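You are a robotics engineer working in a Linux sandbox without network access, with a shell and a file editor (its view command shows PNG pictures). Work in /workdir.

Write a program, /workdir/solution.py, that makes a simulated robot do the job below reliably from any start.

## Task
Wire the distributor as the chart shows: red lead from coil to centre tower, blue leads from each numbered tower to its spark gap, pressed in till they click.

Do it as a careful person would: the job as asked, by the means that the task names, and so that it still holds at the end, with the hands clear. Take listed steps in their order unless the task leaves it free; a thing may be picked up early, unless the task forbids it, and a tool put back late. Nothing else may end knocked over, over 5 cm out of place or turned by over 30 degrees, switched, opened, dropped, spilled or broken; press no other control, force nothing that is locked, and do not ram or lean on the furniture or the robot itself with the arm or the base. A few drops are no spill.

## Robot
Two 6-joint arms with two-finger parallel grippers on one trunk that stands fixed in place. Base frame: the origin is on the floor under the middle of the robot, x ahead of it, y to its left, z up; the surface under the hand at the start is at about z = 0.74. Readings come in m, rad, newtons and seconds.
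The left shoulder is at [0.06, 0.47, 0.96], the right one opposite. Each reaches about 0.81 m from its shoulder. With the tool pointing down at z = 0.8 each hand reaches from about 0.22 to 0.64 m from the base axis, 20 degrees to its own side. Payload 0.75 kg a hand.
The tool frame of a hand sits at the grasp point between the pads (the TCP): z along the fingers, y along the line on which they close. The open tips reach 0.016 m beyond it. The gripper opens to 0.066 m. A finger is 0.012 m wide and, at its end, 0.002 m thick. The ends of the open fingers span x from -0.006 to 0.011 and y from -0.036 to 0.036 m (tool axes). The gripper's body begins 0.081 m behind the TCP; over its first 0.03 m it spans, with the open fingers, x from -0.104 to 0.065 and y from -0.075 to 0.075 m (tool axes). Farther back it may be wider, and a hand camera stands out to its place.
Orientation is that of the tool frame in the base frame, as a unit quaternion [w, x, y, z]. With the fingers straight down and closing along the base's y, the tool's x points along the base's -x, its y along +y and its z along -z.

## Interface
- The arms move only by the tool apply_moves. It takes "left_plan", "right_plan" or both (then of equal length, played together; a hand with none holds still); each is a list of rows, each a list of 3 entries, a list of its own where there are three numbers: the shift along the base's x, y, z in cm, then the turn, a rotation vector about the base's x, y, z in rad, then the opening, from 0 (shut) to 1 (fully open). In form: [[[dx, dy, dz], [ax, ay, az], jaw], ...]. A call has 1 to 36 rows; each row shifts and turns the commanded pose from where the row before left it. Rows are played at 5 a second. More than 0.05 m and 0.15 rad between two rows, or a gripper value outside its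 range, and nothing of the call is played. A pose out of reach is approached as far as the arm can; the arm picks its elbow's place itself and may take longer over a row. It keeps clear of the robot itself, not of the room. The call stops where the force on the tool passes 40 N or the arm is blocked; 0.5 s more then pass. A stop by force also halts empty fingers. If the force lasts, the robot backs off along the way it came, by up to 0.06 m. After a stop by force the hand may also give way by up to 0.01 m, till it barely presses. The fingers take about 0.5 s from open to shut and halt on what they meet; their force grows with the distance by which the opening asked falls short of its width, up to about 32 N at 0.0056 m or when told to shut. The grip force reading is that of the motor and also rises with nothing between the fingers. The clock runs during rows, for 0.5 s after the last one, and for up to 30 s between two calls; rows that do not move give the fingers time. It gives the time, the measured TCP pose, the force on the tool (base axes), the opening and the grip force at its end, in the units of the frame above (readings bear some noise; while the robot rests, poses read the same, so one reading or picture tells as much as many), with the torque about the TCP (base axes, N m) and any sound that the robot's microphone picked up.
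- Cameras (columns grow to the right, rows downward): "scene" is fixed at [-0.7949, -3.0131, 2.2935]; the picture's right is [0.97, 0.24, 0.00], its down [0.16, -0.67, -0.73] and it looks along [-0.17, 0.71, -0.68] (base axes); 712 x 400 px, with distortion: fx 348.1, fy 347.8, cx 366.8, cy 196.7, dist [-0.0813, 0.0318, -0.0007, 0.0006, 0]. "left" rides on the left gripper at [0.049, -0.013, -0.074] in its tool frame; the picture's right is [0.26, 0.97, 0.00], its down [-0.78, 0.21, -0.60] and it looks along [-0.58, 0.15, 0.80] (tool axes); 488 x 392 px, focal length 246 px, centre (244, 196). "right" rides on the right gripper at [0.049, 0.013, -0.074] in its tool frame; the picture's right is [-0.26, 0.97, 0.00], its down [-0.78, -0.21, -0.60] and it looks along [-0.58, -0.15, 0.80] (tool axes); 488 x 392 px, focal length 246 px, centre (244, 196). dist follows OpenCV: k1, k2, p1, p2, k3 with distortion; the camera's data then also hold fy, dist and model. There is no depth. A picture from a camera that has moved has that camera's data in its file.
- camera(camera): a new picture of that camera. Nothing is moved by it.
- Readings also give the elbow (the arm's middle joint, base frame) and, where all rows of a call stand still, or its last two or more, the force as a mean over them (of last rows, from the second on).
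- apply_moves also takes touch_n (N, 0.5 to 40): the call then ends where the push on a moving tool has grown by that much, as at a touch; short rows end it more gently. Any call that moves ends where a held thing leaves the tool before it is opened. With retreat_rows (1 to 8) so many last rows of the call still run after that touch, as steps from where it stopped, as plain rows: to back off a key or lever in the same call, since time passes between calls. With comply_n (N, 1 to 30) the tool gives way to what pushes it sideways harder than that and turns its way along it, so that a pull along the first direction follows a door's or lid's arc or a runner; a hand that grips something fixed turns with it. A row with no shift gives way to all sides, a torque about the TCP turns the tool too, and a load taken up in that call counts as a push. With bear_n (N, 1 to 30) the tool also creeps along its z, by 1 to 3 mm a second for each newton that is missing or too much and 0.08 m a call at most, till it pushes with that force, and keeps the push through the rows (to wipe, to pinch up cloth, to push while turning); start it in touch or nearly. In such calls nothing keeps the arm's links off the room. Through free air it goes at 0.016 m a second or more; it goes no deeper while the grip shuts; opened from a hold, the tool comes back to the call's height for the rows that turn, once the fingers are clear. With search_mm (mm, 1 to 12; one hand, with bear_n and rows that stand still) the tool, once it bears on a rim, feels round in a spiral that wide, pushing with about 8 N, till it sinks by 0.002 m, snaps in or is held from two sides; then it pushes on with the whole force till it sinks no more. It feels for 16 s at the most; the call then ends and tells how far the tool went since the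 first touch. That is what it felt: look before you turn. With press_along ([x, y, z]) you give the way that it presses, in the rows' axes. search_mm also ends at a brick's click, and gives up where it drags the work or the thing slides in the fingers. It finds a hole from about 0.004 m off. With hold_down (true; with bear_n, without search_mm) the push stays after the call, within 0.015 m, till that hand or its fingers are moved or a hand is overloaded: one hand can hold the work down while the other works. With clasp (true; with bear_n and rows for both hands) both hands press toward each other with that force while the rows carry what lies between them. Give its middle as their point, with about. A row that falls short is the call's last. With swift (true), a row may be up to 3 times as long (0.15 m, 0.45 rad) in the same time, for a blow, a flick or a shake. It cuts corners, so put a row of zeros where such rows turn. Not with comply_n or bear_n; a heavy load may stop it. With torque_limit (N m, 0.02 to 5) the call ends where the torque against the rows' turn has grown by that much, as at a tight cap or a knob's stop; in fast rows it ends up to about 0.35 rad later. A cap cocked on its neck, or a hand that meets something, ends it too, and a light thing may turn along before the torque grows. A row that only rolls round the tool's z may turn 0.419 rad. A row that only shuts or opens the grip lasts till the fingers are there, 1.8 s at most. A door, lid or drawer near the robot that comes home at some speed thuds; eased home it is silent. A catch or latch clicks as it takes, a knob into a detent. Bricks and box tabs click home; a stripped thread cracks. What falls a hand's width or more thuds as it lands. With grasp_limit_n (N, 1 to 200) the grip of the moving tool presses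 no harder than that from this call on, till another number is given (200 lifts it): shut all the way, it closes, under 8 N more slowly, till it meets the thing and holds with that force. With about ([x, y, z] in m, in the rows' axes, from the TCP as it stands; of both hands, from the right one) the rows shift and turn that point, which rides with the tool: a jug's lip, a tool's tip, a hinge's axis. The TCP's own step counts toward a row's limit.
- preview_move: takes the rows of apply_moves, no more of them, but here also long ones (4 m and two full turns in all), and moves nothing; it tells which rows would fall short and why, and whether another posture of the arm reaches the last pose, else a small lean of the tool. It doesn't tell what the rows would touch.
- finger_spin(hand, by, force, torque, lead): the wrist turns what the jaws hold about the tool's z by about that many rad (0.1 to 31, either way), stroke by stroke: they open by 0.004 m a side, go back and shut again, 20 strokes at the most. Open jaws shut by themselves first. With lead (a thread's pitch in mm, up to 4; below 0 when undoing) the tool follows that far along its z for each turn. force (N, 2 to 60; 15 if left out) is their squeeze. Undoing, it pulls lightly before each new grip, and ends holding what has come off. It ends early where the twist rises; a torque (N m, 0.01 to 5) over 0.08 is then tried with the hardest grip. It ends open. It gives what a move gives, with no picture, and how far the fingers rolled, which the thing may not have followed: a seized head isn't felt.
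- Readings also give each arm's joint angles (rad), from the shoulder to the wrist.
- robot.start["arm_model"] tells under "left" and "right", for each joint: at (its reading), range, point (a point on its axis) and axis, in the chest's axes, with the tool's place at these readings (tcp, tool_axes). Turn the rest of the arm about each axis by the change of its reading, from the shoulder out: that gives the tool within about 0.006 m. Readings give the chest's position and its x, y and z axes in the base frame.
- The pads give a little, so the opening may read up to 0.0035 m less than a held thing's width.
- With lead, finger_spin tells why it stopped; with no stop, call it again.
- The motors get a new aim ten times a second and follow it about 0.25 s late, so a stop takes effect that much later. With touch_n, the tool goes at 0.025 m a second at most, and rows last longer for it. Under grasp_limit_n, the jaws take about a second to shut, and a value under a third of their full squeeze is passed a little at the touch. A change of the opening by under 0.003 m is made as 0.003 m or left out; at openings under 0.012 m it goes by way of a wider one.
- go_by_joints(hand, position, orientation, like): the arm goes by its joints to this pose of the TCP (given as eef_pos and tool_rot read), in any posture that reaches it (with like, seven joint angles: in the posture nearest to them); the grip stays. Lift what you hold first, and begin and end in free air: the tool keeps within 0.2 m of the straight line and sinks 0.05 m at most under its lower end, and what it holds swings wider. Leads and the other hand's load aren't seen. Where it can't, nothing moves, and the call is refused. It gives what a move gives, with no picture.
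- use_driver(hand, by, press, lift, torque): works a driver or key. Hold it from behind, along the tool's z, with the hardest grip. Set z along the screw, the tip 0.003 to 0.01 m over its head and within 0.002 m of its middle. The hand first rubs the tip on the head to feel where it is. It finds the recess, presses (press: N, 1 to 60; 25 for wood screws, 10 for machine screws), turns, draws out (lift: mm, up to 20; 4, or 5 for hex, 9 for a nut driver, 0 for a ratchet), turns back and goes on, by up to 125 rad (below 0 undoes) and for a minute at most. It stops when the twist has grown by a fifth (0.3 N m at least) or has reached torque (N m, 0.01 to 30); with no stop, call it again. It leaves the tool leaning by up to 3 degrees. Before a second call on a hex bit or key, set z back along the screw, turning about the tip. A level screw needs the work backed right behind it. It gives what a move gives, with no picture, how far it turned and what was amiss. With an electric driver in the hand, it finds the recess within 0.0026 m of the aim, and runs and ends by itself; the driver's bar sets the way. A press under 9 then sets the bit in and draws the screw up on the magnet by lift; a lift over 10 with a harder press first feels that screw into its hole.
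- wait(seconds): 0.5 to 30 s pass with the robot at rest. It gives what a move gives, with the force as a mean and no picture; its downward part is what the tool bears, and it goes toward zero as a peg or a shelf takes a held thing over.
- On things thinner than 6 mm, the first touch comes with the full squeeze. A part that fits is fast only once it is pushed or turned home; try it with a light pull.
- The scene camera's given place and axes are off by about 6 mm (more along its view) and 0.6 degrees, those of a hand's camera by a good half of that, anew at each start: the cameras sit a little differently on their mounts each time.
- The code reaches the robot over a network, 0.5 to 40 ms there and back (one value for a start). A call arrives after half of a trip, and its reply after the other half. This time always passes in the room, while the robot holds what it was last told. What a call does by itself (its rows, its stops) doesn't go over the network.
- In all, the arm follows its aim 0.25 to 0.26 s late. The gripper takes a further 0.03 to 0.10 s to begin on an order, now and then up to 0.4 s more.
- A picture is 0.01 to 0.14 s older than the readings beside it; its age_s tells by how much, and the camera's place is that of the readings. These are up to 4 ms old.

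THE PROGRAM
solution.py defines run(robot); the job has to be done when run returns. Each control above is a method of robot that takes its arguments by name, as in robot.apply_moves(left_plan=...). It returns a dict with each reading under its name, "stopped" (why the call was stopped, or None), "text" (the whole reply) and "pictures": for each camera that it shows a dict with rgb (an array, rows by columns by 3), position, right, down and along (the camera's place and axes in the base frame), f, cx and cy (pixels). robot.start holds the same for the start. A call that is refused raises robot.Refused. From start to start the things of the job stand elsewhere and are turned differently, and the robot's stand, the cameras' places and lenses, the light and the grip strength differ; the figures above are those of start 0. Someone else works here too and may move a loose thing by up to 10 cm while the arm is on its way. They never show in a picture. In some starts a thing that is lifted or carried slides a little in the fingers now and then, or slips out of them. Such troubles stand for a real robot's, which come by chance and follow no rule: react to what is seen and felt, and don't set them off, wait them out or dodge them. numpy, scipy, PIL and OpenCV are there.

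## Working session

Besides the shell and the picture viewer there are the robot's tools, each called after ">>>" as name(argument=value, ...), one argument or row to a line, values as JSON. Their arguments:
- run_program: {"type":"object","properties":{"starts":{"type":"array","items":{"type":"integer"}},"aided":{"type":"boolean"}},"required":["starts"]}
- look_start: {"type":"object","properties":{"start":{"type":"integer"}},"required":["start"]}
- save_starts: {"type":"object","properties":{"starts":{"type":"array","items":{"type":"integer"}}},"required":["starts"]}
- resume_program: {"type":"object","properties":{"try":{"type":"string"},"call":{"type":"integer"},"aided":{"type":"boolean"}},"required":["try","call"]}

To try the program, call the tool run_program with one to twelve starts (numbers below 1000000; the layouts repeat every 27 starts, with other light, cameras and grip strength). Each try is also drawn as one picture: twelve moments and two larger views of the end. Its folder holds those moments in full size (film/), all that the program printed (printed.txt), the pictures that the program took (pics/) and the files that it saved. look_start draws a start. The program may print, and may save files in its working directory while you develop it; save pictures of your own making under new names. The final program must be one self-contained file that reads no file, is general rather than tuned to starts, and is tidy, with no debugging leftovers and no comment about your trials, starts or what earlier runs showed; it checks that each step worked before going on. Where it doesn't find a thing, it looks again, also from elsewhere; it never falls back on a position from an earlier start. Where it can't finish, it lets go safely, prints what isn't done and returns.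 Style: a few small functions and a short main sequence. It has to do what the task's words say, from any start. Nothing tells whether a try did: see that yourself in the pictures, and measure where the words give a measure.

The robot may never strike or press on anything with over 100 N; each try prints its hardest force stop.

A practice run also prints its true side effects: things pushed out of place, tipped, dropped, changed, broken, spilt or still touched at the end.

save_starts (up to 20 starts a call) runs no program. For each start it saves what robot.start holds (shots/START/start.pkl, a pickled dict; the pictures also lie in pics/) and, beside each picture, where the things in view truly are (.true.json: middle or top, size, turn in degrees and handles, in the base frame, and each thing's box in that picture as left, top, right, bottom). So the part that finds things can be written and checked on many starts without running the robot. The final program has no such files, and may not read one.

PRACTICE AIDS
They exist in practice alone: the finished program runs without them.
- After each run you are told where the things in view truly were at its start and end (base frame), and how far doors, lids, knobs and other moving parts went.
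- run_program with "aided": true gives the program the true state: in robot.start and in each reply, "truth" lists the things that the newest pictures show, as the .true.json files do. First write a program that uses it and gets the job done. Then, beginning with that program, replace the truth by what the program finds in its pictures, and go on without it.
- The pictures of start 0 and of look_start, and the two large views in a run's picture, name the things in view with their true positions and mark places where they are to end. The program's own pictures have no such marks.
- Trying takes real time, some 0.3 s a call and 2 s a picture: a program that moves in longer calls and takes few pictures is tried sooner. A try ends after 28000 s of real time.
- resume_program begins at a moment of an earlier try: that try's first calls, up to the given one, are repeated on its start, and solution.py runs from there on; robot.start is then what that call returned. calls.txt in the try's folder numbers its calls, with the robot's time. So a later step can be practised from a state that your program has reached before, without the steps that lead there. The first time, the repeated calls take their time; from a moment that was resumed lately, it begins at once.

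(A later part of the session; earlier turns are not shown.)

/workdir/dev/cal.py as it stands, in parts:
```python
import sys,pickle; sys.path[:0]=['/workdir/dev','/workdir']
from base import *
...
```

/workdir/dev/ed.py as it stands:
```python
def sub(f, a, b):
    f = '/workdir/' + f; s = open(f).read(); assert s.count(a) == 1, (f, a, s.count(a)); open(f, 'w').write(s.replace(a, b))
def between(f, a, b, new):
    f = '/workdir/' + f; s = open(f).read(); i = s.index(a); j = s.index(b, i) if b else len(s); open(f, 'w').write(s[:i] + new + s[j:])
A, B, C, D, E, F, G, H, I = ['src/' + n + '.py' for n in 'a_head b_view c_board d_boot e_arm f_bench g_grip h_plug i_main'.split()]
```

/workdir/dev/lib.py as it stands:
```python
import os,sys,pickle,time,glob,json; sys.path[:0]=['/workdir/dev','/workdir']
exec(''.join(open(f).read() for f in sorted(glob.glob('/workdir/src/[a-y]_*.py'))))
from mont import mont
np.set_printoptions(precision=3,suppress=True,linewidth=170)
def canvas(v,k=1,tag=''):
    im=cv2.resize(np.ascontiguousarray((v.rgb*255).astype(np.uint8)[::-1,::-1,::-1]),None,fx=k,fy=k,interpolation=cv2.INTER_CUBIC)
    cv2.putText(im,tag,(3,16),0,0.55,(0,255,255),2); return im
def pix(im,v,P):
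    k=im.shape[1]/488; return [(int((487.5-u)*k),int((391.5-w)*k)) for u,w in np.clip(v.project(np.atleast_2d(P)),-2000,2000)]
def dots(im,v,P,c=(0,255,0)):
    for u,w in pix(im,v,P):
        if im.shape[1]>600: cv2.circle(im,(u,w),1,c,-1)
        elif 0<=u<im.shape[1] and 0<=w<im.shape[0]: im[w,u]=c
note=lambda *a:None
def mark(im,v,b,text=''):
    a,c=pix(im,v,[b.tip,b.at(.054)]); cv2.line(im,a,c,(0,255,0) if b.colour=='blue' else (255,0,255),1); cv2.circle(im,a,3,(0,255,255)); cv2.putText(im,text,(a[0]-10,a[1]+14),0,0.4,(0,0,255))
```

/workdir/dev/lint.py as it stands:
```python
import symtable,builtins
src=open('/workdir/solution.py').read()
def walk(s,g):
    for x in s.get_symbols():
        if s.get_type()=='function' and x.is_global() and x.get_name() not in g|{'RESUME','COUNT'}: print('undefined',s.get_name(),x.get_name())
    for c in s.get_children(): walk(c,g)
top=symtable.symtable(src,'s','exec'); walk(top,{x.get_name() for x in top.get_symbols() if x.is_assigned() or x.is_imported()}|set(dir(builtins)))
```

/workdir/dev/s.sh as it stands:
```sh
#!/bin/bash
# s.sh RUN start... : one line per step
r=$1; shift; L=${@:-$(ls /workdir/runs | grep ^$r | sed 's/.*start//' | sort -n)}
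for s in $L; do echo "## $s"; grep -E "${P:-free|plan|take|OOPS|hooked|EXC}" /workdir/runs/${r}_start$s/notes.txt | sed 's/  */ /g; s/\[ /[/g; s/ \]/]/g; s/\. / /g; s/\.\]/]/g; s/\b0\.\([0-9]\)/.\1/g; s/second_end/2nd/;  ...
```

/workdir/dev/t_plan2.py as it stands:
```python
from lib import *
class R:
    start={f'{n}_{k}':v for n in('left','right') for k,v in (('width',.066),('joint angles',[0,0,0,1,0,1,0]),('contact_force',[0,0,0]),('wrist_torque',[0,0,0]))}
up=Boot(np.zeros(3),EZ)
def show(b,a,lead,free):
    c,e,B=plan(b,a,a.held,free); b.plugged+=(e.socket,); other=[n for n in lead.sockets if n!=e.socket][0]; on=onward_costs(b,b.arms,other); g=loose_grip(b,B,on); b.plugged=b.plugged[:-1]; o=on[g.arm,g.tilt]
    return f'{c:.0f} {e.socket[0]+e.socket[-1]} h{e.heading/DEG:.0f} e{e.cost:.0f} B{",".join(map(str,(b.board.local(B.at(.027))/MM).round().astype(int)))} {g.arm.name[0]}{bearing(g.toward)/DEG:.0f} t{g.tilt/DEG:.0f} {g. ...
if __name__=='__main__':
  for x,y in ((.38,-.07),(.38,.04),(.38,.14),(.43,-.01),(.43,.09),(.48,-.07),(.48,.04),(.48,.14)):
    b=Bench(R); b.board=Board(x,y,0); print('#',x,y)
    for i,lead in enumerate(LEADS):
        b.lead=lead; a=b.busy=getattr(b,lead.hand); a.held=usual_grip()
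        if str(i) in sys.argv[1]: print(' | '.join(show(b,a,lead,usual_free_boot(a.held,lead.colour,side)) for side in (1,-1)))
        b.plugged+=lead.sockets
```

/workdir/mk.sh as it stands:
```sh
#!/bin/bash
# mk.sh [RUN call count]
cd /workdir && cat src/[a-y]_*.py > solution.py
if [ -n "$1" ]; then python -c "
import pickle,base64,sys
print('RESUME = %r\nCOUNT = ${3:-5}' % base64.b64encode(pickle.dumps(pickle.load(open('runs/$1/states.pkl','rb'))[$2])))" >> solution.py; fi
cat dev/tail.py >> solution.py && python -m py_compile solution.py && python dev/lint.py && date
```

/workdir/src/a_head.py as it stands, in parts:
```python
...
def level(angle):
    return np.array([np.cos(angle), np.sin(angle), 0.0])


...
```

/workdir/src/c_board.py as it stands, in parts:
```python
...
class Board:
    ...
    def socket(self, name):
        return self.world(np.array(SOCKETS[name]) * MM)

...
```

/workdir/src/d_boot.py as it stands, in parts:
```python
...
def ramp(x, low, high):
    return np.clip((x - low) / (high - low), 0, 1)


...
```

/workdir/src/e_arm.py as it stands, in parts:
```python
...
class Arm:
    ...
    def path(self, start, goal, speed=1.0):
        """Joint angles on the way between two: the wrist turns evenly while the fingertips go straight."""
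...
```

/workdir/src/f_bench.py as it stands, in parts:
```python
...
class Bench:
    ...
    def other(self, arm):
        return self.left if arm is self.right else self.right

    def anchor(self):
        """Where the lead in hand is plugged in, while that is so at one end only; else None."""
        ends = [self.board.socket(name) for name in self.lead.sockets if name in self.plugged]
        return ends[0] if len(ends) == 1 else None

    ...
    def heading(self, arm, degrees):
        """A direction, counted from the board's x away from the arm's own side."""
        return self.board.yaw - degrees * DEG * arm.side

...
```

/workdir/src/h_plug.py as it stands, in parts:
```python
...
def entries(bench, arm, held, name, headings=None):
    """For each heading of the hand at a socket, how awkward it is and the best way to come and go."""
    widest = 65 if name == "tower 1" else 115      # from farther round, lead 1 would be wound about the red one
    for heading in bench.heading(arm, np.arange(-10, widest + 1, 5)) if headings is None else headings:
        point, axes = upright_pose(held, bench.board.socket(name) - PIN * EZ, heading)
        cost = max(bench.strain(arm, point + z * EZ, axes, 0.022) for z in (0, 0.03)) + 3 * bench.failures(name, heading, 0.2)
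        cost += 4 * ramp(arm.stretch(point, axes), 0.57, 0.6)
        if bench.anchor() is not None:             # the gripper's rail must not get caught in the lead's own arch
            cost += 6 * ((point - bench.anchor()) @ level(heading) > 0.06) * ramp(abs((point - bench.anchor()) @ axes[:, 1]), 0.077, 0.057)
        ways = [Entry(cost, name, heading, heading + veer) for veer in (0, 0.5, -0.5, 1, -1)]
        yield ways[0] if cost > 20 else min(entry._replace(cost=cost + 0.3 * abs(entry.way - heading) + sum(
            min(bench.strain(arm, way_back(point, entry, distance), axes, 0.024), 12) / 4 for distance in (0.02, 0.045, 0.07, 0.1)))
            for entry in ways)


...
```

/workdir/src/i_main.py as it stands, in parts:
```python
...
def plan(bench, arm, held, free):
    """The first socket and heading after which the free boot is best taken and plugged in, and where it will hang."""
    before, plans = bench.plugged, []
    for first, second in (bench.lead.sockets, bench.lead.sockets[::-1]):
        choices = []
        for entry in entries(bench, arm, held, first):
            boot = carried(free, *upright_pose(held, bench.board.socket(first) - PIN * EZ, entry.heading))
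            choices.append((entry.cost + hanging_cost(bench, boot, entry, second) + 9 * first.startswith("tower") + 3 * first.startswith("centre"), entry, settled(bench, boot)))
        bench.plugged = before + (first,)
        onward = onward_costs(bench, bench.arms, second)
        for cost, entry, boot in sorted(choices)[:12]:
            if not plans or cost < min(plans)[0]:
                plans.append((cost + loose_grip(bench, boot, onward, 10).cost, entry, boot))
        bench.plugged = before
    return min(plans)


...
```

```bash
cd /workdir && cat > /tmp/e3.py <<'E'
import sys; sys.path.insert(0,'/workdir/dev')
from ed import *
between(H,'        if bench.anchor() is not None:   ','        ways = [Entry','''        cost += 6 * max([((point - foot) @ level(heading) > 0.06) * ramp(abs((point - foot) @ axes[:, 1]), 0.077, 0.057)
                         for foot in feet], default=0)    # the gripper's rail must not get caught behind a lead
''')
sub(H,'    for heading in bench.heading(arm, np','    feet = [bench.board.socket(other) for other in bench.plugged if other.startswith("gap") or other in bench.lead.sockets]\n    for heading in bench.heading(arm, np')
E
python /tmp/e3.py && ./mk.sh && cd dev && python t_plan2.py 24 | paste - - - | cut -c1-260
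```

```text
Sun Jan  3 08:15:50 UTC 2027
# 0.38 -0.07	16 t2 h70 e2 B-35,59,74 l-43 t38 1 > -5 1 | 13 g2 h45 e2 B-19,-70,43 r107 t38 2 > 75 7	21 g4 h115 e0 B-121,-158,27 r96 t22 8 > 100 4 | 3 g4 h115 e0 B-6,-104,43 r102 t30 0 > 100 2
# 0.38 0.04	16 t2 h70 e3 B-35,59,74 l-31 t38 1 > 10 1 | 11 g2 h45 e0 B-19,-70,43 r107 t38 2 > 75 7	15 g4 h110 e0 B-123,-153,27 r119 t38 8 > 100 2 | 3 g4 h115 e0 B-6,-104,43 r102 t30 0 > 100 2
# 0.38 0.14	17 t2 h70 e2 B-35,59,74 l-97 t38 3 > 10 1 | 12 g2 h45 e0 B-19,-70,43 r107 t38 2 > 75 8	10 g4 h105 e0 B-125,-147,27 r108 t38 4 > 95 2 | 3 g4 h115 e0 B-6,-104,43 r102 t30 0 > 100 2
# 0.43 -0.01	15 t2 h65 e2 B-33,64,74 l-31 t38 1 > 10 1 | 13 g2 h45 e2 B-19,-70,43 r107 t38 2 > 75 7	8 g4 h80 e0 B-126,-120,27 r-79 t38 5 > 100 2 | 3 g4 h115 e0 B-6,-104,43 r102 t30 0 > 100 2
# 0.43 0.09	15 t2 h65 e2 B-33,64,74 l-19 t38 1 > 10 1 | 12 g2 h45 e1 B-19,-70,43 r107 t38 2 > 75 7	10 g4 h105 e0 B-125,-147,27 r102 t38 4 > 95 2 | 3 g4 h115 e0 B-6,-104,43 r102 t30 0 > 100 2
# 0.48 -0.07	9 g2 h75 e0 B-125,-9,27 l-43 t38 0 > -65 5 | 14 g2 h55 e2 B-12,-61,43 r89 t38 2 > 75 7	6 g4 h75 e0 B-125,-115,27 r-43 t38 2 > 100 2 | 3 g4 h115 e0 B-6,-104,43 r102 t30 0 > 100 2
# 0.48 0.04	9 g2 h100 e0 B-126,-36,27 l-43 t38 0 > -60 4 | 15 g2 h45 e4 B-19,-70,43 r107 t38 2 > 75 7	6 g4 h70 e0 B-123,-109,27 r36 t38 1 > 95 2 | 4 g4 h105 e0 B-3,-115,43 r96 t30 0 > 95 2
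# 0.48 0.14	8 g2 h75 e0 B-125,-9,27 l42 t38 2 > -55 3 | 15 g2 h80 e0 B-1,-36,43 l36 t38 9 > -55 3	17 g4 h70 e1 B-123,-109,27 l36 t38 1 > -5 14 | 11 g4 h110 e0 B-4,-109,43 r90 t22 0 > 85 9
```

```bash
cd /workdir && sed -i 's/9 \* first.startswith("tower")/12 * first.startswith("tower")/' src/i_main.py && ./mk.sh
```

```text
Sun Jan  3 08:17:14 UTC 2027
```

>>> run_program(
  starts=[17,18,7,1,20,21,22,23,24,25,26,8],
  aided=true,
)

```text
start 17: the program ran to its end; ended at 1442 s after 942 calls; force stops 3, the hardest at 49 N; side effects: wj lead a is still touched; picture: runs/029_start17/film.png
truly, at the start (base frame, m): red ignition lead middle [0.35, 0.196, 0.744]; lead boot middle [0.245, 0.216, 0.748], turned -89.0 degrees; lead boot middle [0.244, 0.172, 0.748], turned -89.0 degrees; blue ignition lead middle [0.485, 0.312, 0.744]; lead boot middle [0.36, 0.314, 0.748], turned -81.0 degrees; lead boot middle [0.368, 0.27, 0.748], turned -81.0 degrees; blue ignition lead middle [0.409, -0.216, 0.744]; lead boot middle [0.282, -0.212, 0.748], turned -73.0 degrees; lead boot middle [0.296, -0.254, 0.748], turned -73.0 degrees; blue ignition lead middle [0.384, -0.336, 0.744]; lead boot middle [0.264, -0.306, 0.748], turned -94.0 degrees; lead boot middle [0.261, -0.35, 0.748], turned -94.0 degrees; blue ignition lead middle [0.386, -0.488, 0.744]; lead boot middle [0.28, -0.425, 0.748], turned -111.0 degrees; lead boot middle [0.264, -0.466, 0.748], turned -111.0 degrees; wiring chart middle [0.704, 0.07, 0.873], turned -87.0 degrees
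truly, at the end (base frame, m): red ignition lead middle [0.487, 0.05, 1.002]; lead boot middle [0.48, 0.104, 0.898], turned -147.0 degrees; lead boot middle [0.48, 0.001, 0.901], turned -158.0 degrees; blue ignition lead middle [0.418, -0.006, 0.973]; lead boot middle [0.503, 0.024, 0.895], turned -131.0 degrees; lead boot middle [0.368, 0.014, 0.831], turned -125.0 degrees; blue ignition lead middle [0.393, -0.037, 0.967]; lead boot middle [0.455, 0.024, 0.895], turned -169.0 degrees; lead boot middle [0.368, -0.038, 0.831], turned -20.0 degrees; blue ignition lead middle [0.423, -0.07, 0.976]; lead boot middle [0.368, -0.091, 0.831], turned -10.0 degrees; lead boot middle [0.504, -0.025, 0.895], turned -3.0 degrees; blue ignition lead middle [0.394, -0.251, 1.023]; lead boot middle [0.313, -0.251, 0.961], turned 5.0 degrees; lead boot middle [0.381, -0.25, 0.874], turned 3.0 degrees
RuntimeError('budget')

start 18: the program ran to its end; ended at 1589 s after 874 calls; force stops 5, the hardest at 53 N; side effects: none; picture: runs/029_start18/film.png
truly, at the start (base frame, m): red ignition lead middle [0.328, 0.169, 0.744]; lead boot middle [0.222, 0.186, 0.748], turned -87.0 degrees; lead boot middle [0.224, 0.142, 0.748], turned -87.0 degrees; blue ignition lead middle [0.334, 0.27, 0.744]; lead boot middle [0.217, 0.312, 0.748], turned -100.0 degrees; lead boot middle [0.21, 0.268, 0.748], turned -100.0 degrees; blue ignition lead middle [0.318, -0.183, 0.785]; blue ignition lead middle [0.333, -0.38, 0.744]; blue ignition lead middle [0.38, -0.553, 0.744]; lead boot middle [0.261, -0.521, 0.748], turned -95.0 degrees; lead boot middle [0.257, -0.565, 0.748], turned -95.0 degrees; wiring chart middle [0.647, -0.023, 0.873], turned -71.0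 degrees
truly, at the end (base frame, m): red ignition lead middle [0.436, 0.001, 1.002]; lead boot middle [0.43, 0.054, 0.898], turned -158.0 degrees; lead boot middle [0.431, -0.049, 0.901], turned -153.0 degrees; blue ignition lead middle [0.367, -0.039, 0.975]; lead boot middle [0.453, -0.026, 0.895], turned -77.0 degrees; lead boot middle [0.319, -0.036, 0.831], turned -121.0 degrees; blue ignition lead middle [0.328, -0.157, 0.772]; lead boot middle [0.209, -0.205, 0.751], turned -56.0 degrees; lead boot middle [0.295, -0.235, 0.75], turned -94.0 degrees; blue ignition lead middle [0.392, -0.102, 0.93]; lead boot middle [0.319, -0.088, 0.831], turned -51.0 degrees; lead boot middle [0.406, -0.026, 0.896], turned -15.0 degrees; blue ignition lead middle [0.367, -0.11, 0.976]; lead boot middle [0.318, -0.141, 0.831], turned -20.0 degrees
Stopped: the lead from the gap 4 to the tower 4 won't go in
Not wired: tower 4, gap 4

start 7: the program ran to its end; ended at 674 s after 368 calls; force stops 0; side effects: none; picture: runs/029_start7/film.png
truly, at the start (base frame, m): red ignition lead middle [0.325, 0.287, 0.747]; lead boot middle [0.26, 0.26, 0.748], turned -108.0 degrees; lead boot middle [0.285, 0.2, 0.748], turned -99.0 degrees; blue ignition lead middle [0.508, 0.418, 0.744]; lead boot middle [0.384, 0.431, 0.748], turned -86.0 degrees; lead boot middle [0.387, 0.388, 0.748], turned -86.0 degrees; blue ignition lead middle [0.409, -0.151, 0.744]; lead boot middle [0.29, -0.116, 0.748], turned -96.0 degrees; lead boot middle [0.285, -0.16, 0.748], turned -96.0 degrees; blue ignition lead middle [0.381, -0.254, 0.744]; lead boot middle [0.266, -0.207, 0.748], turned -102.0 degrees; lead boot middle [0.257, -0.25, 0.748], turned -102.0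 degrees; blue ignition lead middle [0.401, -0.438, 0.744]; lead boot middle [0.305, -0.36, 0.748], turned -119.0 degrees; lead boot middle [0.284, -0.398, 0.748], turned -119.0 degrees
truly, at the end (base frame, m): red ignition lead middle [0.445, 0.267, 0.845]; lead boot middle [0.427, 0.251, 0.759], turned -129.0 degrees; lead boot middle [0.48, 0.206, 0.898], turned -83.0 degrees; blue ignition lead middle [0.507, 0.42, 0.744]; lead boot middle [0.384, 0.431, 0.748], turned -86.0 degrees; lead boot middle [0.387, 0.387, 0.748], turned -84.0 degrees; blue ignition lead middle [0.409, -0.151, 0.744]; lead boot middle [0.29, -0.116, 0.748], turned -96.0 degrees; lead boot middle [0.285, -0.16, 0.748], turned -96.0 degrees; blue ignition lead middle [0.381, -0.254, 0.744]; lead boot middle [0.266, -0.207, 0.748], turned -102.0 degrees; lead boot middle [0.257, -0.25, 0.748], turned -102.0 degrees; blue ignition lead middle [0.401, -0.438, 0.744]; lead boot middle [0.305, -0.36, 0.748], turned -119.0 degrees; lead boot middle [0.284, -0.398, 0.748], turned -119.0 degrees
Stopped: the lead from the coil to the centre tower won't go in
Not wired: centre tower, tower 1, tower 2, tower 3, tower 4, gap 1, gap 2, gap 3, gap 4

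start 1: the program ran to its end; ended at 1014 s after 613 calls; force stops 17, the hardest at 57 N; side effects: none; picture: runs/029_start1/film.png
truly, at the start (base frame, m): red ignition lead middle [0.476, 0.228, 0.744]; lead boot middle [0.377, 0.269, 0.748], turned -101.0 degrees; lead boot middle [0.369, 0.226, 0.748], turned -101.0 degrees; blue ignition lead middle [0.357, 0.259, 0.75]; lead boot middle [0.247, 0.222, 0.748], turned -76.0 degrees; lead boot middle [0.258, 0.179, 0.748], turned -75.0 degrees; blue ignition lead middle [0.356, -0.158, 0.778]; blue ignition lead middle [0.461, -0.28, 0.744]; lead boot middle [0.343, -0.319, 0.748], turned -61.0 degrees; lead boot middle [0.364, -0.358, 0.748], turned -61.0 degrees; blue ignition lead middle [0.506, -0.437, 0.744]; lead boot middle [0.382, -0.422, 0.748], turned -87.0 degrees; lead boot middle [0.385, -0.466, 0.748], turned -87.0 degrees; wiring chart middle [0.706, 0.064, 0.873], turned -90.0 degrees
truly, at the end (base frame, m): red ignition lead middle [0.485, 0.053, 1.003]; lead boot middle [0.48, 0.105, 0.898], turned -86.0 degrees; lead boot middle [0.48, 0.0, 0.901], turned -86.0 degrees; blue ignition lead middle [0.406, 0.063, 0.963]; lead boot middle [0.503, 0.024, 0.895], turned -149.0 degrees; lead boot middle [0.368, 0.016, 0.833], turned -110.0 degrees; blue ignition lead middle [0.31, -0.005, 0.868]; lead boot middle [0.324, 0.054, 0.764], turned -33.0 degrees; lead boot middle [0.368, -0.038, 0.831], turned -81.0 degrees; blue ignition lead middle [0.461, -0.28, 0.744]; lead boot middle [0.343, -0.319, 0.748], turned -61.0 degrees; lead boot middle [0.364, -0.358, 0.748], turned -61.0 degrees; blue ignition lead middle [0.506, -0.437, 0.744]; lead boot middle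 [0.382, -0.422, 0.748], turned -87.0 degrees; lead boot middle [0.385, -0.466, 0.748], turned -87.0 degrees
Stopped: the lead from the gap 2 to the tower 2 won't go in
Not wired: tower 2, tower 3, tower 4, gap 3, gap 4

start 20: the program ran to its end; ended at 1208 s after 683 calls; force stops 0; side effects: none; picture: runs/029_start20/film.png
truly, at the start (base frame, m): red ignition lead middle [0.324, 0.197, 0.744]; lead boot middle [0.246, 0.182, 0.748], turned -101.0 degrees; lead boot middle [0.238, 0.139, 0.748], turned -100.0 degrees; blue ignition lead middle [0.511, 0.381, 0.744]; lead boot middle [0.391, 0.413, 0.748], turned -95.0 degrees; lead boot middle [0.388, 0.369, 0.748], turned -95.0 degrees; blue ignition lead middle [0.374, -0.162, 0.744]; blue ignition lead middle [0.455, -0.29, 0.744]; lead boot middle [0.331, -0.283, 0.748], turned -83.0 degrees; lead boot middle [0.336, -0.326, 0.748], turned -83.0 degrees; blue ignition lead middle [0.419, -0.379, 0.744]; lead boot middle [0.302, -0.42, 0.748], turned -60.0 degrees; lead boot middle [0.323, -0.458, 0.748], turned -60.0 degrees; wiring chart middle [0.729, 0.023, 0.873], turned -82.0 degrees
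truly, at the end (base frame, m): red ignition lead middle [0.507, 0.091, 0.987]; lead boot middle [0.481, 0.05, 0.901], turned -86.0 degrees; lead boot middle [0.48, 0.154, 0.898], turned -170.0 degrees; blue ignition lead middle [0.415, 0.064, 0.975]; lead boot middle [0.503, 0.074, 0.895], turned -84.0 degrees; lead boot middle [0.368, 0.065, 0.831], turned -125.0 degrees; blue ignition lead middle [0.379, 0.009, 0.958]; lead boot middle [0.456, 0.074, 0.895], turned -138.0 degrees; lead boot middle [0.368, 0.012, 0.831], turned -78.0 degrees; blue ignition lead middle [0.419, -0.011, 0.974]; lead boot middle [0.368, -0.041, 0.831], turned -50.0 degrees; lead boot middle [0.504, 0.026, 0.895], turned -46.0 degrees; blue ignition lead middle [0.397, -0.045, 0.976]; lead boot middle [0.368, -0.094, 0.831], turned 19.0 degrees; lead boot middle [0.456, 0.026, 0.895], turned 16.0 degrees
All five leads are in.

start 21: the program ran to its end; ended at 1088 s after 637 calls; force stops 0; side effects: none; picture: runs/029_start21/film.png
truly, at the start (base frame, m): red ignition lead middle [0.393, 0.203, 0.744]; lead boot middle [0.289, 0.177, 0.748], turned -64.0 degrees; lead boot middle [0.308, 0.137, 0.748], turned -64.0 degrees; blue ignition lead middle [0.532, 0.288, 0.744]; lead boot middle [0.423, 0.348, 0.748], turned -109.0 degrees; lead boot middle [0.409, 0.306, 0.748], turned -109.0 degrees; blue ignition lead middle [0.551, -0.362, 0.744]; lead boot middle [0.446, -0.297, 0.748], turned -111.0 degrees; lead boot middle [0.43, -0.338, 0.748], turned -111.0 degrees; blue ignition lead middle [0.434, -0.357, 0.746]; lead boot middle [0.324, -0.307, 0.748], turned -108.0 degrees; lead boot middle [0.31, -0.349, 0.749], turned -108.0 degrees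; blue ignition lead middle [0.544, -0.54, 0.744]; lead boot middle [0.422, -0.518, 0.748], turned -90.0 degrees; lead boot middle [0.422, -0.562, 0.748], turned -90.0 degrees
truly, at the end (base frame, m): red ignition lead middle [0.531, 0.0, 1.002]; lead boot middle [0.53, 0.054, 0.898], turned -150.0 degrees; lead boot middle [0.53, -0.05, 0.901], turned -158.0 degrees; blue ignition lead middle [0.467, -0.041, 0.976]; lead boot middle [0.554, -0.026, 0.895], turned -120.0 degrees; lead boot middle [0.418, -0.035, 0.831], turned -116.0 degrees; blue ignition lead middle [0.466, -0.106, 0.976]; lead boot middle [0.418, -0.141, 0.831], turned -6.0 degrees; lead boot middle [0.554, -0.074, 0.895], turned 1.0 degrees; blue ignition lead middle [0.448, -0.071, 0.972]; lead boot middle [0.506, -0.026, 0.895], turned -29.0 degrees; lead boot middle [0.418, -0.088, 0.831], turned -21.0 degrees; blue ignition lead middle [0.447, -0.146, 0.976]; lead boot middle [0.418, -0.194, 0.831], turned 24.0 degrees; lead boot middle [0.506, -0.075, 0.895], turned 20.0 degrees
All five leads are in.

start 22: the program ran to its end; ended at 2119 s after 969 calls; force stops 2, the hardest at 40 N; side effects: none; picture: runs/029_start22/film.png
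truly, at the start (base frame, m): red ignition lead middle [0.542, 0.276, 0.744]; lead boot middle [0.434, 0.287, 0.748], turned -84.0 degrees; lead boot middle [0.44, 0.243, 0.748], turned -84.0 degrees; blue ignition lead middle [0.568, 0.344, 0.744]; lead boot middle [0.452, 0.385, 0.748], turned -99.0 degrees; lead boot middle [0.443, 0.342, 0.748], turned -99.0 degrees; blue ignition lead middle [0.408, -0.127, 0.788]; lead boot middle [0.303, -0.122, 0.749], turned -72.0 degrees; lead boot middle [0.31, -0.168, 0.75], turned -77.0 degrees; blue ignition lead middle [0.447, -0.208, 0.744]; lead boot middle [0.323, -0.206, 0.748], turned -81.0 degrees; lead boot middle [0.33, -0.249, 0.748], turned -81.0 degrees; blue ignition lead middle [0.562, -0.449, 0.744]; lead boot middle [0.468, -0.369, 0.748], turned -120.0 degrees; lead boot middle [0.446, -0.407, 0.748], turned -120.0 degrees
truly, at the end (base frame, m): red ignition lead middle [0.533, 0.101, 1.002]; lead boot middle [0.53, 0.155, 0.898], turned -145.0 degrees; lead boot middle [0.53, 0.05, 0.901], turned -146.0 degrees; blue ignition lead middle [0.466, 0.059, 0.975]; lead boot middle [0.553, 0.074, 0.895], turned -88.0 degrees; lead boot middle [0.418, 0.065, 0.831], turned -121.0 degrees; blue ignition lead middle [0.298, -0.049, 0.807]; lead boot middle [0.417, -0.094, 0.832], turned -108.0 degrees; blue ignition lead middle [0.437, 0.029, 0.969]; lead boot middle [0.505, 0.074, 0.895], turned -10.0 degrees; lead boot middle [0.418, 0.012, 0.831], turned 4.0 degrees; blue ignition lead middle [0.471, -0.003, 0.972]; lead boot middle [0.418, -0.041, 0.831], turned -54.0 degrees; lead boot middle [0.554, 0.026, 0.895], turned -57.0 degrees
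Stopped: the lead from the gap 4 to the tower 4 won't go in
Not wired: tower 4

start 23: the program ran to its end; ended at 1861 s after 829 calls; force stops 9, the hardest at 56 N; side effects: wj lead is still touched; wj lead is still touched; picture: runs/029_start23/film.png
truly, at the start (base frame, m): red ignition lead middle [0.37, 0.109, 0.755]; lead boot middle [0.289, 0.167, 0.748], turned -121.0 degrees; lead boot middle [0.265, 0.127, 0.748], turned -123.0 degrees; blue ignition lead middle [0.355, 0.268, 0.744]; lead boot middle [0.262, 0.35, 0.748], turned -121.0 degrees; lead boot middle [0.239, 0.312, 0.748], turned -121.0 degrees; blue ignition lead middle [0.359, -0.274, 0.744]; lead boot middle [0.263, -0.197, 0.748], turned -118.0 degrees; lead boot middle [0.24, -0.234, 0.748], turned -119.0 degrees; blue ignition lead middle [0.376, -0.412, 0.75]; lead boot middle [0.274, -0.346, 0.749], turned 50.0 degrees; lead boot middle [0.265, -0.37, 0.75], turned 78.0 degrees; blue ignition lead middle [0.438, -0.432, 0.748]; lead boot middle [0.326, -0.485, 0.749], turned -59.0 degrees; lead boot middle [0.344, -0.51, 0.749], turned -59.0 degrees; wiring chart middle [0.703, -0.076, 0.873], turned -93.0 degrees
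truly, at the end (base frame, m): red ignition lead middle [0.493, 0.044, 0.988]; lead boot middle [0.48, -0.001, 0.901], turned -94.0 degrees; lead boot middle [0.48, 0.104, 0.898], turned -150.0 degrees; blue ignition lead middle [0.438, -0.022, 0.939]; lead boot middle [0.504, 0.025, 0.895], turned -85.0 degrees; lead boot middle [0.368, 0.015, 0.831], turned -92.0 degrees; blue ignition lead middle [0.465, -0.018, 0.914]; lead boot middle [0.369, -0.038, 0.831], turned -45.0 degrees; lead boot middle [0.456, 0.023, 0.896], turned -113.0 degrees; blue ignition lead middle [0.484, -0.085, 0.866]; lead boot middle [0.448, -0.104, 0.771], turned 163.0 degrees; lead boot middle [0.369, -0.09, 0.831], turned 149.0 degrees; blue ignition lead middle [0.352, -0.352, 0.744]; lead boot middle [0.305, -0.468, 0.748], turned -12.0 degrees; lead boot middle [0.346, -0.476, 0.748], turned -12.0 degrees; wiring chart middle [0.703, -0.076, 0.873], turned -93.0 degrees
Stopped: the lead from the gap 3 to the tower 3 won't go in
Not wired: tower 3, tower 4, gap 4

start 24: the program ran to its end; ended at 1247 s after 678 calls; force stops 2, the hardest at 46 N; side effects: none; picture: runs/029_start24/film.png
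truly, at the start (base frame, m): red ignition lead middle [0.31, 0.134, 0.745]; lead boot middle [0.203, 0.126, 0.748], turned -74.0 degrees; lead boot middle [0.214, 0.085, 0.749], turned -74.0 degrees; blue ignition lead middle [0.348, 0.22, 0.744]; lead boot middle [0.227, 0.245, 0.748], turned -91.0 degrees; lead boot middle [0.226, 0.201, 0.748], turned -91.0 degrees; blue ignition lead middle [0.366, -0.281, 0.744]; lead boot middle [0.245, -0.254, 0.748], turned -92.0 degrees; lead boot middle [0.243, -0.298, 0.748], turned -92.0 degrees; blue ignition lead middle [0.383, -0.417, 0.744]; lead boot middle [0.273, -0.359, 0.748], turned -108.0 degrees; lead boot middle [0.26, -0.401, 0.748], turned -108.0 degrees; blue ignition lead middle [0.389, -0.5, 0.744]; lead boot middle [0.27, -0.464, 0.748], turned -97.0 degrees; lead boot middle [0.265, -0.508, 0.748], turned -97.0 degrees; wiring chart middle [0.678, -0.135, 0.873], turned -100.0 degrees
truly, at the end (base frame, m): red ignition lead middle [0.435, -0.002, 1.002]; lead boot middle [0.43, 0.054, 0.898], turned -159.0 degrees; lead boot middle [0.43, -0.05, 0.901], turned -165.0 degrees; blue ignition lead middle [0.377, -0.057, 0.971]; lead boot middle [0.454, -0.026, 0.895], turned -77.0 degrees; lead boot middle [0.318, -0.035, 0.831], turned -133.0 degrees; blue ignition lead middle [0.249, -0.209, 0.91]; lead boot middle [0.261, -0.216, 0.767], turned 18.0 degrees; lead boot middle [0.318, -0.194, 0.831], turned 19.0 degrees; blue ignition lead middle [0.352, -0.086, 0.966]; lead boot middle [0.318, -0.088, 0.832], turned -47.0 degrees; lead boot middle [0.405, -0.026, 0.895], turned -82.0 degrees; blue ignition lead middle [0.366, -0.11, 0.976]; lead boot middle [0.318, -0.141, 0.831], turned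 -5.0 degrees; lead boot middle [0.454, -0.075, 0.895], turned 1.0 degrees
Stopped: the lead from the gap 4 to the tower 4 won't go in
Not wired: tower 4

start 25: the program ran to its end; ended at 1458 s after 875 calls; force stops 5, the hardest at 52 N; side effects: none; picture: runs/029_start25/film.png
truly, at the start (base frame, m): red ignition lead middle [0.346, 0.121, 0.745]; lead boot middle [0.274, 0.093, 0.748], turned -115.0 degrees; lead boot middle [0.33, 0.025, 0.748], turned -87.0 degrees; blue ignition lead middle [0.506, 0.344, 0.744]; lead boot middle [0.383, 0.326, 0.748], turned -71.0 degrees; lead boot middle [0.397, 0.284, 0.748], turned -71.0 degrees; blue ignition lead middle [0.451, -0.244, 0.747]; lead boot middle [0.335, -0.216, 0.748], turned -68.0 degrees; lead boot middle [0.355, -0.254, 0.749], turned -65.0 degrees; blue ignition lead middle [0.458, -0.385, 0.744]; lead boot middle [0.34, -0.346, 0.748], turned -98.0 degrees; lead boot middle [0.334, -0.39, 0.748], turned -98.0 degrees; blue ignition lead middle [0.475, -0.536, 0.744]; lead boot middle [0.369, -0.471, 0.748], turned -111.0 degrees; lead boot middle [0.353, -0.512, 0.748], turned -111.0 degrees
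truly, at the end (base frame, m): red ignition lead middle [0.495, 0.026, 0.902]; lead boot middle [0.53, -0.049, 0.901], turned -91.0 degrees; lead boot middle [0.53, 0.055, 0.898], turned -79.0 degrees; blue ignition lead middle [0.458, -0.053, 0.968]; lead boot middle [0.553, -0.026, 0.897], turned -123.0 degrees; lead boot middle [0.418, -0.035, 0.831], turned -107.0 degrees; blue ignition lead middle [0.462, -0.086, 0.922]; lead boot middle [0.418, -0.194, 0.831], turned -1.0 degrees; lead boot middle [0.506, -0.075, 0.895], turned 11.0 degrees; blue ignition lead middle [0.458, -0.072, 0.974]; lead boot middle [0.506, -0.025, 0.895], turned -24.0 degrees; lead boot middle [0.418, -0.088, 0.831], turned -15.0 degrees; blue ignition lead middle [0.467, -0.108, 0.976]; lead boot middle [0.418, -0.141, 0.831], turned -10.0 degrees; lead boot middle [0.554, -0.074, 0.895], turned -6.0 degrees
All five leads are in.

start 26: the program ran to its end; ended at 1154 s after 676 calls; force stops 0; side effects: none; picture: runs/029_start26/film.png
truly, at the start (base frame, m): red ignition lead middle [0.376, 0.346, 0.744]; lead boot middle [0.269, 0.337, 0.748], turned -73.0 degrees; lead boot middle [0.281, 0.295, 0.748], turned -73.0 degrees; blue ignition lead middle [0.349, 0.431, 0.744]; lead boot middle [0.232, 0.471, 0.748], turned -99.0 degrees; lead boot middle [0.225, 0.428, 0.748], turned -99.0 degrees; blue ignition lead middle [0.322, -0.125, 0.744]; lead boot middle [0.198, -0.131, 0.748], turned -78.0 degrees; lead boot middle [0.208, -0.174, 0.748], turned -77.0 degrees; blue ignition lead middle [0.38, -0.311, 0.746]; lead boot middle [0.285, -0.232, 0.748], turned -119.0 degrees; lead boot middle [0.264, -0.268, 0.748], turned -121.0 degrees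; blue ignition lead middle [0.415, -0.365, 0.746]; lead boot middle [0.295, -0.335, 0.749], turned -95.0 degrees; lead boot middle [0.292, -0.371, 0.748], turned -97.0 degrees; wiring chart middle [0.632, -0.028, 0.873], turned -102.0 degrees
truly, at the end (base frame, m): red ignition lead middle [0.433, 0.15, 1.002]; lead boot middle [0.43, 0.204, 0.898], turned -145.0 degrees; lead boot middle [0.43, 0.1, 0.901], turned -148.0 degrees; blue ignition lead middle [0.359, 0.092, 0.965]; lead boot middle [0.454, 0.124, 0.895], turned -76.0 degrees; lead boot middle [0.318, 0.115, 0.831], turned -127.0 degrees; blue ignition lead middle [0.346, 0.006, 0.975]; lead boot middle [0.318, -0.044, 0.831], turned -5.0 degrees; lead boot middle [0.406, 0.075, 0.895], turned -3.0 degrees; blue ignition lead middle [0.368, 0.061, 0.959]; lead boot middle [0.318, 0.062, 0.831], turned -43.0 degrees; lead boot middle [0.406, 0.125, 0.895], turned -109.0 degrees; blue ignition lead middle [0.368, 0.037, 0.974]; lead boot middle [0.318, 0.009, 0.831], turned -40.0 degrees; lead boot middle [0.454, 0.075, 0.895], turned -68.0 degrees
All five leads are in.

start 8: the program ran to its end; ended at 1282 s after 770 calls; force stops 0; side effects: none; picture: runs/029_start8/film.png
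truly, at the start (base frame, m): red ignition lead middle [0.447, 0.319, 0.745]; lead boot middle [0.356, 0.347, 0.748], turned -116.0 degrees; lead boot middle [0.336, 0.312, 0.748], turned -114.0 degrees; blue ignition lead middle [0.418, 0.454, 0.744]; lead boot middle [0.312, 0.519, 0.748], turned -111.0 degrees; lead boot middle [0.296, 0.478, 0.748], turned -111.0 degrees; blue ignition lead middle [0.456, -0.055, 0.746]; lead boot middle [0.346, -0.01, 0.75], turned 61.0 degrees; lead boot middle [0.336, -0.035, 0.748], turned 86.0 degrees; blue ignition lead middle [0.495, -0.153, 0.744]; lead boot middle [0.371, -0.159, 0.748], turned -77.0 degrees; lead boot middle [0.381, -0.202, 0.748], turned -77.0 degrees; blue ignition lead middle [0.532, -0.224, 0.744]; lead boot middle [0.418, -0.272, 0.748], turned -57.0 degrees; lead boot middle [0.441, -0.309, 0.748], turned -57.0 degrees; wiring chart middle [0.76, 0.007, 0.873], turned -96.0 degrees
truly, at the end (base frame, m): red ignition lead middle [0.558, 0.196, 0.989]; lead boot middle [0.53, 0.15, 0.901], turned -100.0 degrees; lead boot middle [0.53, 0.254, 0.898], turned -174.0 degrees; blue ignition lead middle [0.466, 0.149, 0.975]; lead boot middle [0.553, 0.174, 0.895], turned -136.0 degrees; lead boot middle [0.418, 0.165, 0.831], turned -149.0 degrees; blue ignition lead middle [0.441, 0.054, 0.962]; lead boot middle [0.418, 0.006, 0.831], turned -154.0 degrees; lead boot middle [0.506, 0.126, 0.895], turned 174.0 degrees; blue ignition lead middle [0.449, 0.126, 0.974]; lead boot middle [0.505, 0.174, 0.895], turned -96.0 degrees; lead boot middle [0.418, 0.112, 0.831], turned -10.0 degrees; blue ignition lead middle [0.464, 0.09, 0.975]; lead boot middle [0.418, 0.059, 0.831], turned -5.0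 degrees; lead boot middle [0.554, 0.126, 0.896], turned -28.0 degrees
All five leads are in.
```

```bash
cd /workdir; P="plan|take|OOPS|hooked|EXC|unseen" W=120 dev/s.sh 029 17 24 22 7
```

```text
## 17
p18 plan coil -59 $1.00 [11 95 127] [-.2 -.05 .98]
p25 take l [11 97 129] [-.09 -.03 1] $.16 h 11 .10 38 28
p51 plan gap 1 -34 $6.36 [-34 86 42] [.09 .22 .97]
p59 take l [-38 83 39] [.12 .14 .98] $4.13 h -19 -.07 30 28
p78 plan gap 2 -9 $15.26 [-81 -107 77] [-.07 -.14 .99]
p117 OOPS the pin did not find the gap 2 1st/plug/push_home/enter
p132 plan gap 2 71 $15.25 [-32 -32 72] [-.35 -.02 .94]
p147 take r [-46 -43 73] [-.33 -.04 .94] $8.90 h 143 -.25 38 28
p166 OOPS the right arm stop row 2 2nd/take_and_plug/plug/push_home/enter/shift/move/follow/command
p175 take r [-41 -34 80] [-.46 -.09 .88] $11.62 h 137 -.30 38 28
p241 OOPS the right arm stop row 2 2nd/take_and_plug/plug/push_home/enter/shift/move/follow/command
p249 take r [-35 -28 85] [-.55 -.13 .83] $14.01 h 137 -.35 30 28
p270 plan gap 3 81 $2.33 [-2 -92 41] [.23 -.08 .97]
p278 take r [-3 -94 40] [.21 -.01 .98] $.64 h 96 .03 38 28
p300 EXC RuntimeError('budget') (wire 1st free_boot shown_boot locate views look) 1689
## 24
p19 plan coil -70 $1.24 [13 95 123] [-.16 -.09 .98]
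p26 take l [8 105 125] [-.15 -.02 .99] $.29 h -1 .15 38 28
p46 plan gap 1 -45 $6.44 [-20 91 41] [.1 .24 .97]
p54 take l [-30 75 38] [.07 .17 .98] $5.00 h -85 .16 30 28
p77 plan gap 2 45 $16.99 [-25 -73 44] [.14 -.16 .98]
p88 take l [-96 -84 66] [.47 -.05 .88] $6.10 h -24 -.46 30 28
p114 plan gap 3 85 $2.21 [-4 -86 45] [.16 0 .99]
p124 take r [-7 -91 40] [.23 .07 .97] $.66 h 96 -.05 38 28
p148 plan gap 4 110 $8.89 [-130 -153 28] [-.25 -.05 .97]
p161 take r [-121 -153 29] [-.21 .03 .98] $10.52 h 95 -.06 22 22
p161 OOPS the right arm did not get through its move (fell short) 2nd/take_and_plug/take_loose/travel/follow/command
p163 take r [-121 -152 28] [-.23 .01 .97] $15.96 h 96 -.03 22 22
p163 OOPS the right arm did not get through its move (fell short) 2nd/take_and_plug/take_loose/travel/follow/command
p165 take r [-121 -152 28] [-.23 .01 .97] $21.07 h 96 -.03 22 22
p165 OOPS the right arm did not get through its move (fell short) 2nd/take_and_plug/take_loose/travel/follow/command
p167 take r [-120 -155 30] [-.23 -.01 .97] $17.56 h 131 -.14 38 22
p170 OOPS the right arm stop row 1 2nd/take_and_plug/take_loose/go/move/follow/command
p173 take r [-121 -154 30] [-.23 -0 .97] $22.03 h 131 -.15 38 22
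p176 OOPS the right arm stop row 1 2nd/take_and_plug/take_loose/go/move/follow/command
p179 take r [-121 -152 28] [-.23 .01 .97] $26.36 h 96 -.04 22 22
p179 OOPS the right arm did not get through its move (fell short) 2nd/take_and_plug/take_loose/travel/follow/command
## 22
p17 plan coil -55 $.83 [11 91 123] [-.19 -.07 .98]
p25 take l [16 92 123] [-.16 -.11 .98] $.24 h 11 .18 38 28
p46 plan gap 1 -30 $9.45 [-22 75 43] [.1 .21 .97]
p56 take l [-40 81 38] [.14 .2 .97] $7.03 h -60 .11 38 28
p76 plan gap 2 0 $21.48 [-70 -51 78] [.03 .38 .93]
p76 OOPS the lead hangs awkwardly from this boot 1st
p85 plan gap 2 95 $9.48 [-130 -36 27] [-.24 -.04 .97]
p93 take l [-130 -29 29] [-.19 -.07 .98] $3.41 h -43 .10 38 28
p117 plan gap 3 35 $8.56 [-10 -124 42] [.26 -.12 .96]
p130 take r [-72 -164 22] [.01 1 .09] $37.95 h 3 -.52 30 28
p132 OOPS something is in the right hand's way 2nd/take_and_plug/take_loose/travel/go
p135 take r [-80 -252 10] [.39 -.92 .01] $2.11 h 21 -.95 38 28
p138 OOPS something is in the right hand's way 2nd/take_and_plug/take_loose/go
p141 take r [-70 -167 21] [.66 .12 .74] $7.92 h 94 -.10 38 28
p160 plan gap 4 85 $16.90 [-79 -113 78] [.03 -.19 .98]
p160 OOPS the lead hangs awkwardly from this boot 1st
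p169 plan gap 4 85 $16.80 [-78 -112 77] [-0 -.19 .98]
p182 take r [-88 -137 72] [-.05 -.7 .71] $4.01 h -4 -.00 30 28
p186 OOPS the right arm stop row 8 2nd/take_and_plug/plug/bring/travel/follow/command
p206 OOPS the free boot for the tower 4 can't be found 2nd
p227 OOPS the free boot for the tower 4 can't be found 2nd
p248 OOPS the free boot for the tower 4 can't be found 2nd
p269 OOPS the free boot for the tower 4 can't be found 2nd
## 7
p19 plan coil 6 $5.22 [28 177 24] [-.86 -.21 .46]
p28 take l [37 181 41] [-.15 -.28 .95] $.34 h -3 .15 38 28
p30 OOPS the left arm can't reach [.45 .26 .78] 2nd/take_and_plug/take_loose/travel
p33 take l [43 173 36] [-.09 -.33 .94] $1.42 h -25 -.07 38 28
p37 OOPS there is no boot between the fingers 2nd/take_and_plug/take_loose/shut_on/measure_held
p40 take l [44 172 35] [-.08 -.34 .94] $1.78 h -66 -.29 38 28
p44 OOPS there is no boot between the fingers 2nd/take_and_plug/take_loose/shut_on/measure_held
p49 take l [46 174 33] [-.11 -.36 .93] $2.32 h -91 -.36 38 28
p52 OOPS something is in the left hand's way 2nd/take_and_plug/take_loose/go
p57 take l [46 182 39] [.02 -.71 .7] $2.07 h -31 -.48 30 28
p61 OOPS there is no boot between the fingers 2nd/take_and_plug/take_loose/shut_on/measure_held
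p64 take l [43 183 39] [-0 -.71 .7] $5.28 h -64 -.67 22 28
p110 OOPS the pin did not find the centre tower 2nd/take_and_plug/plug/push_home/enter
```

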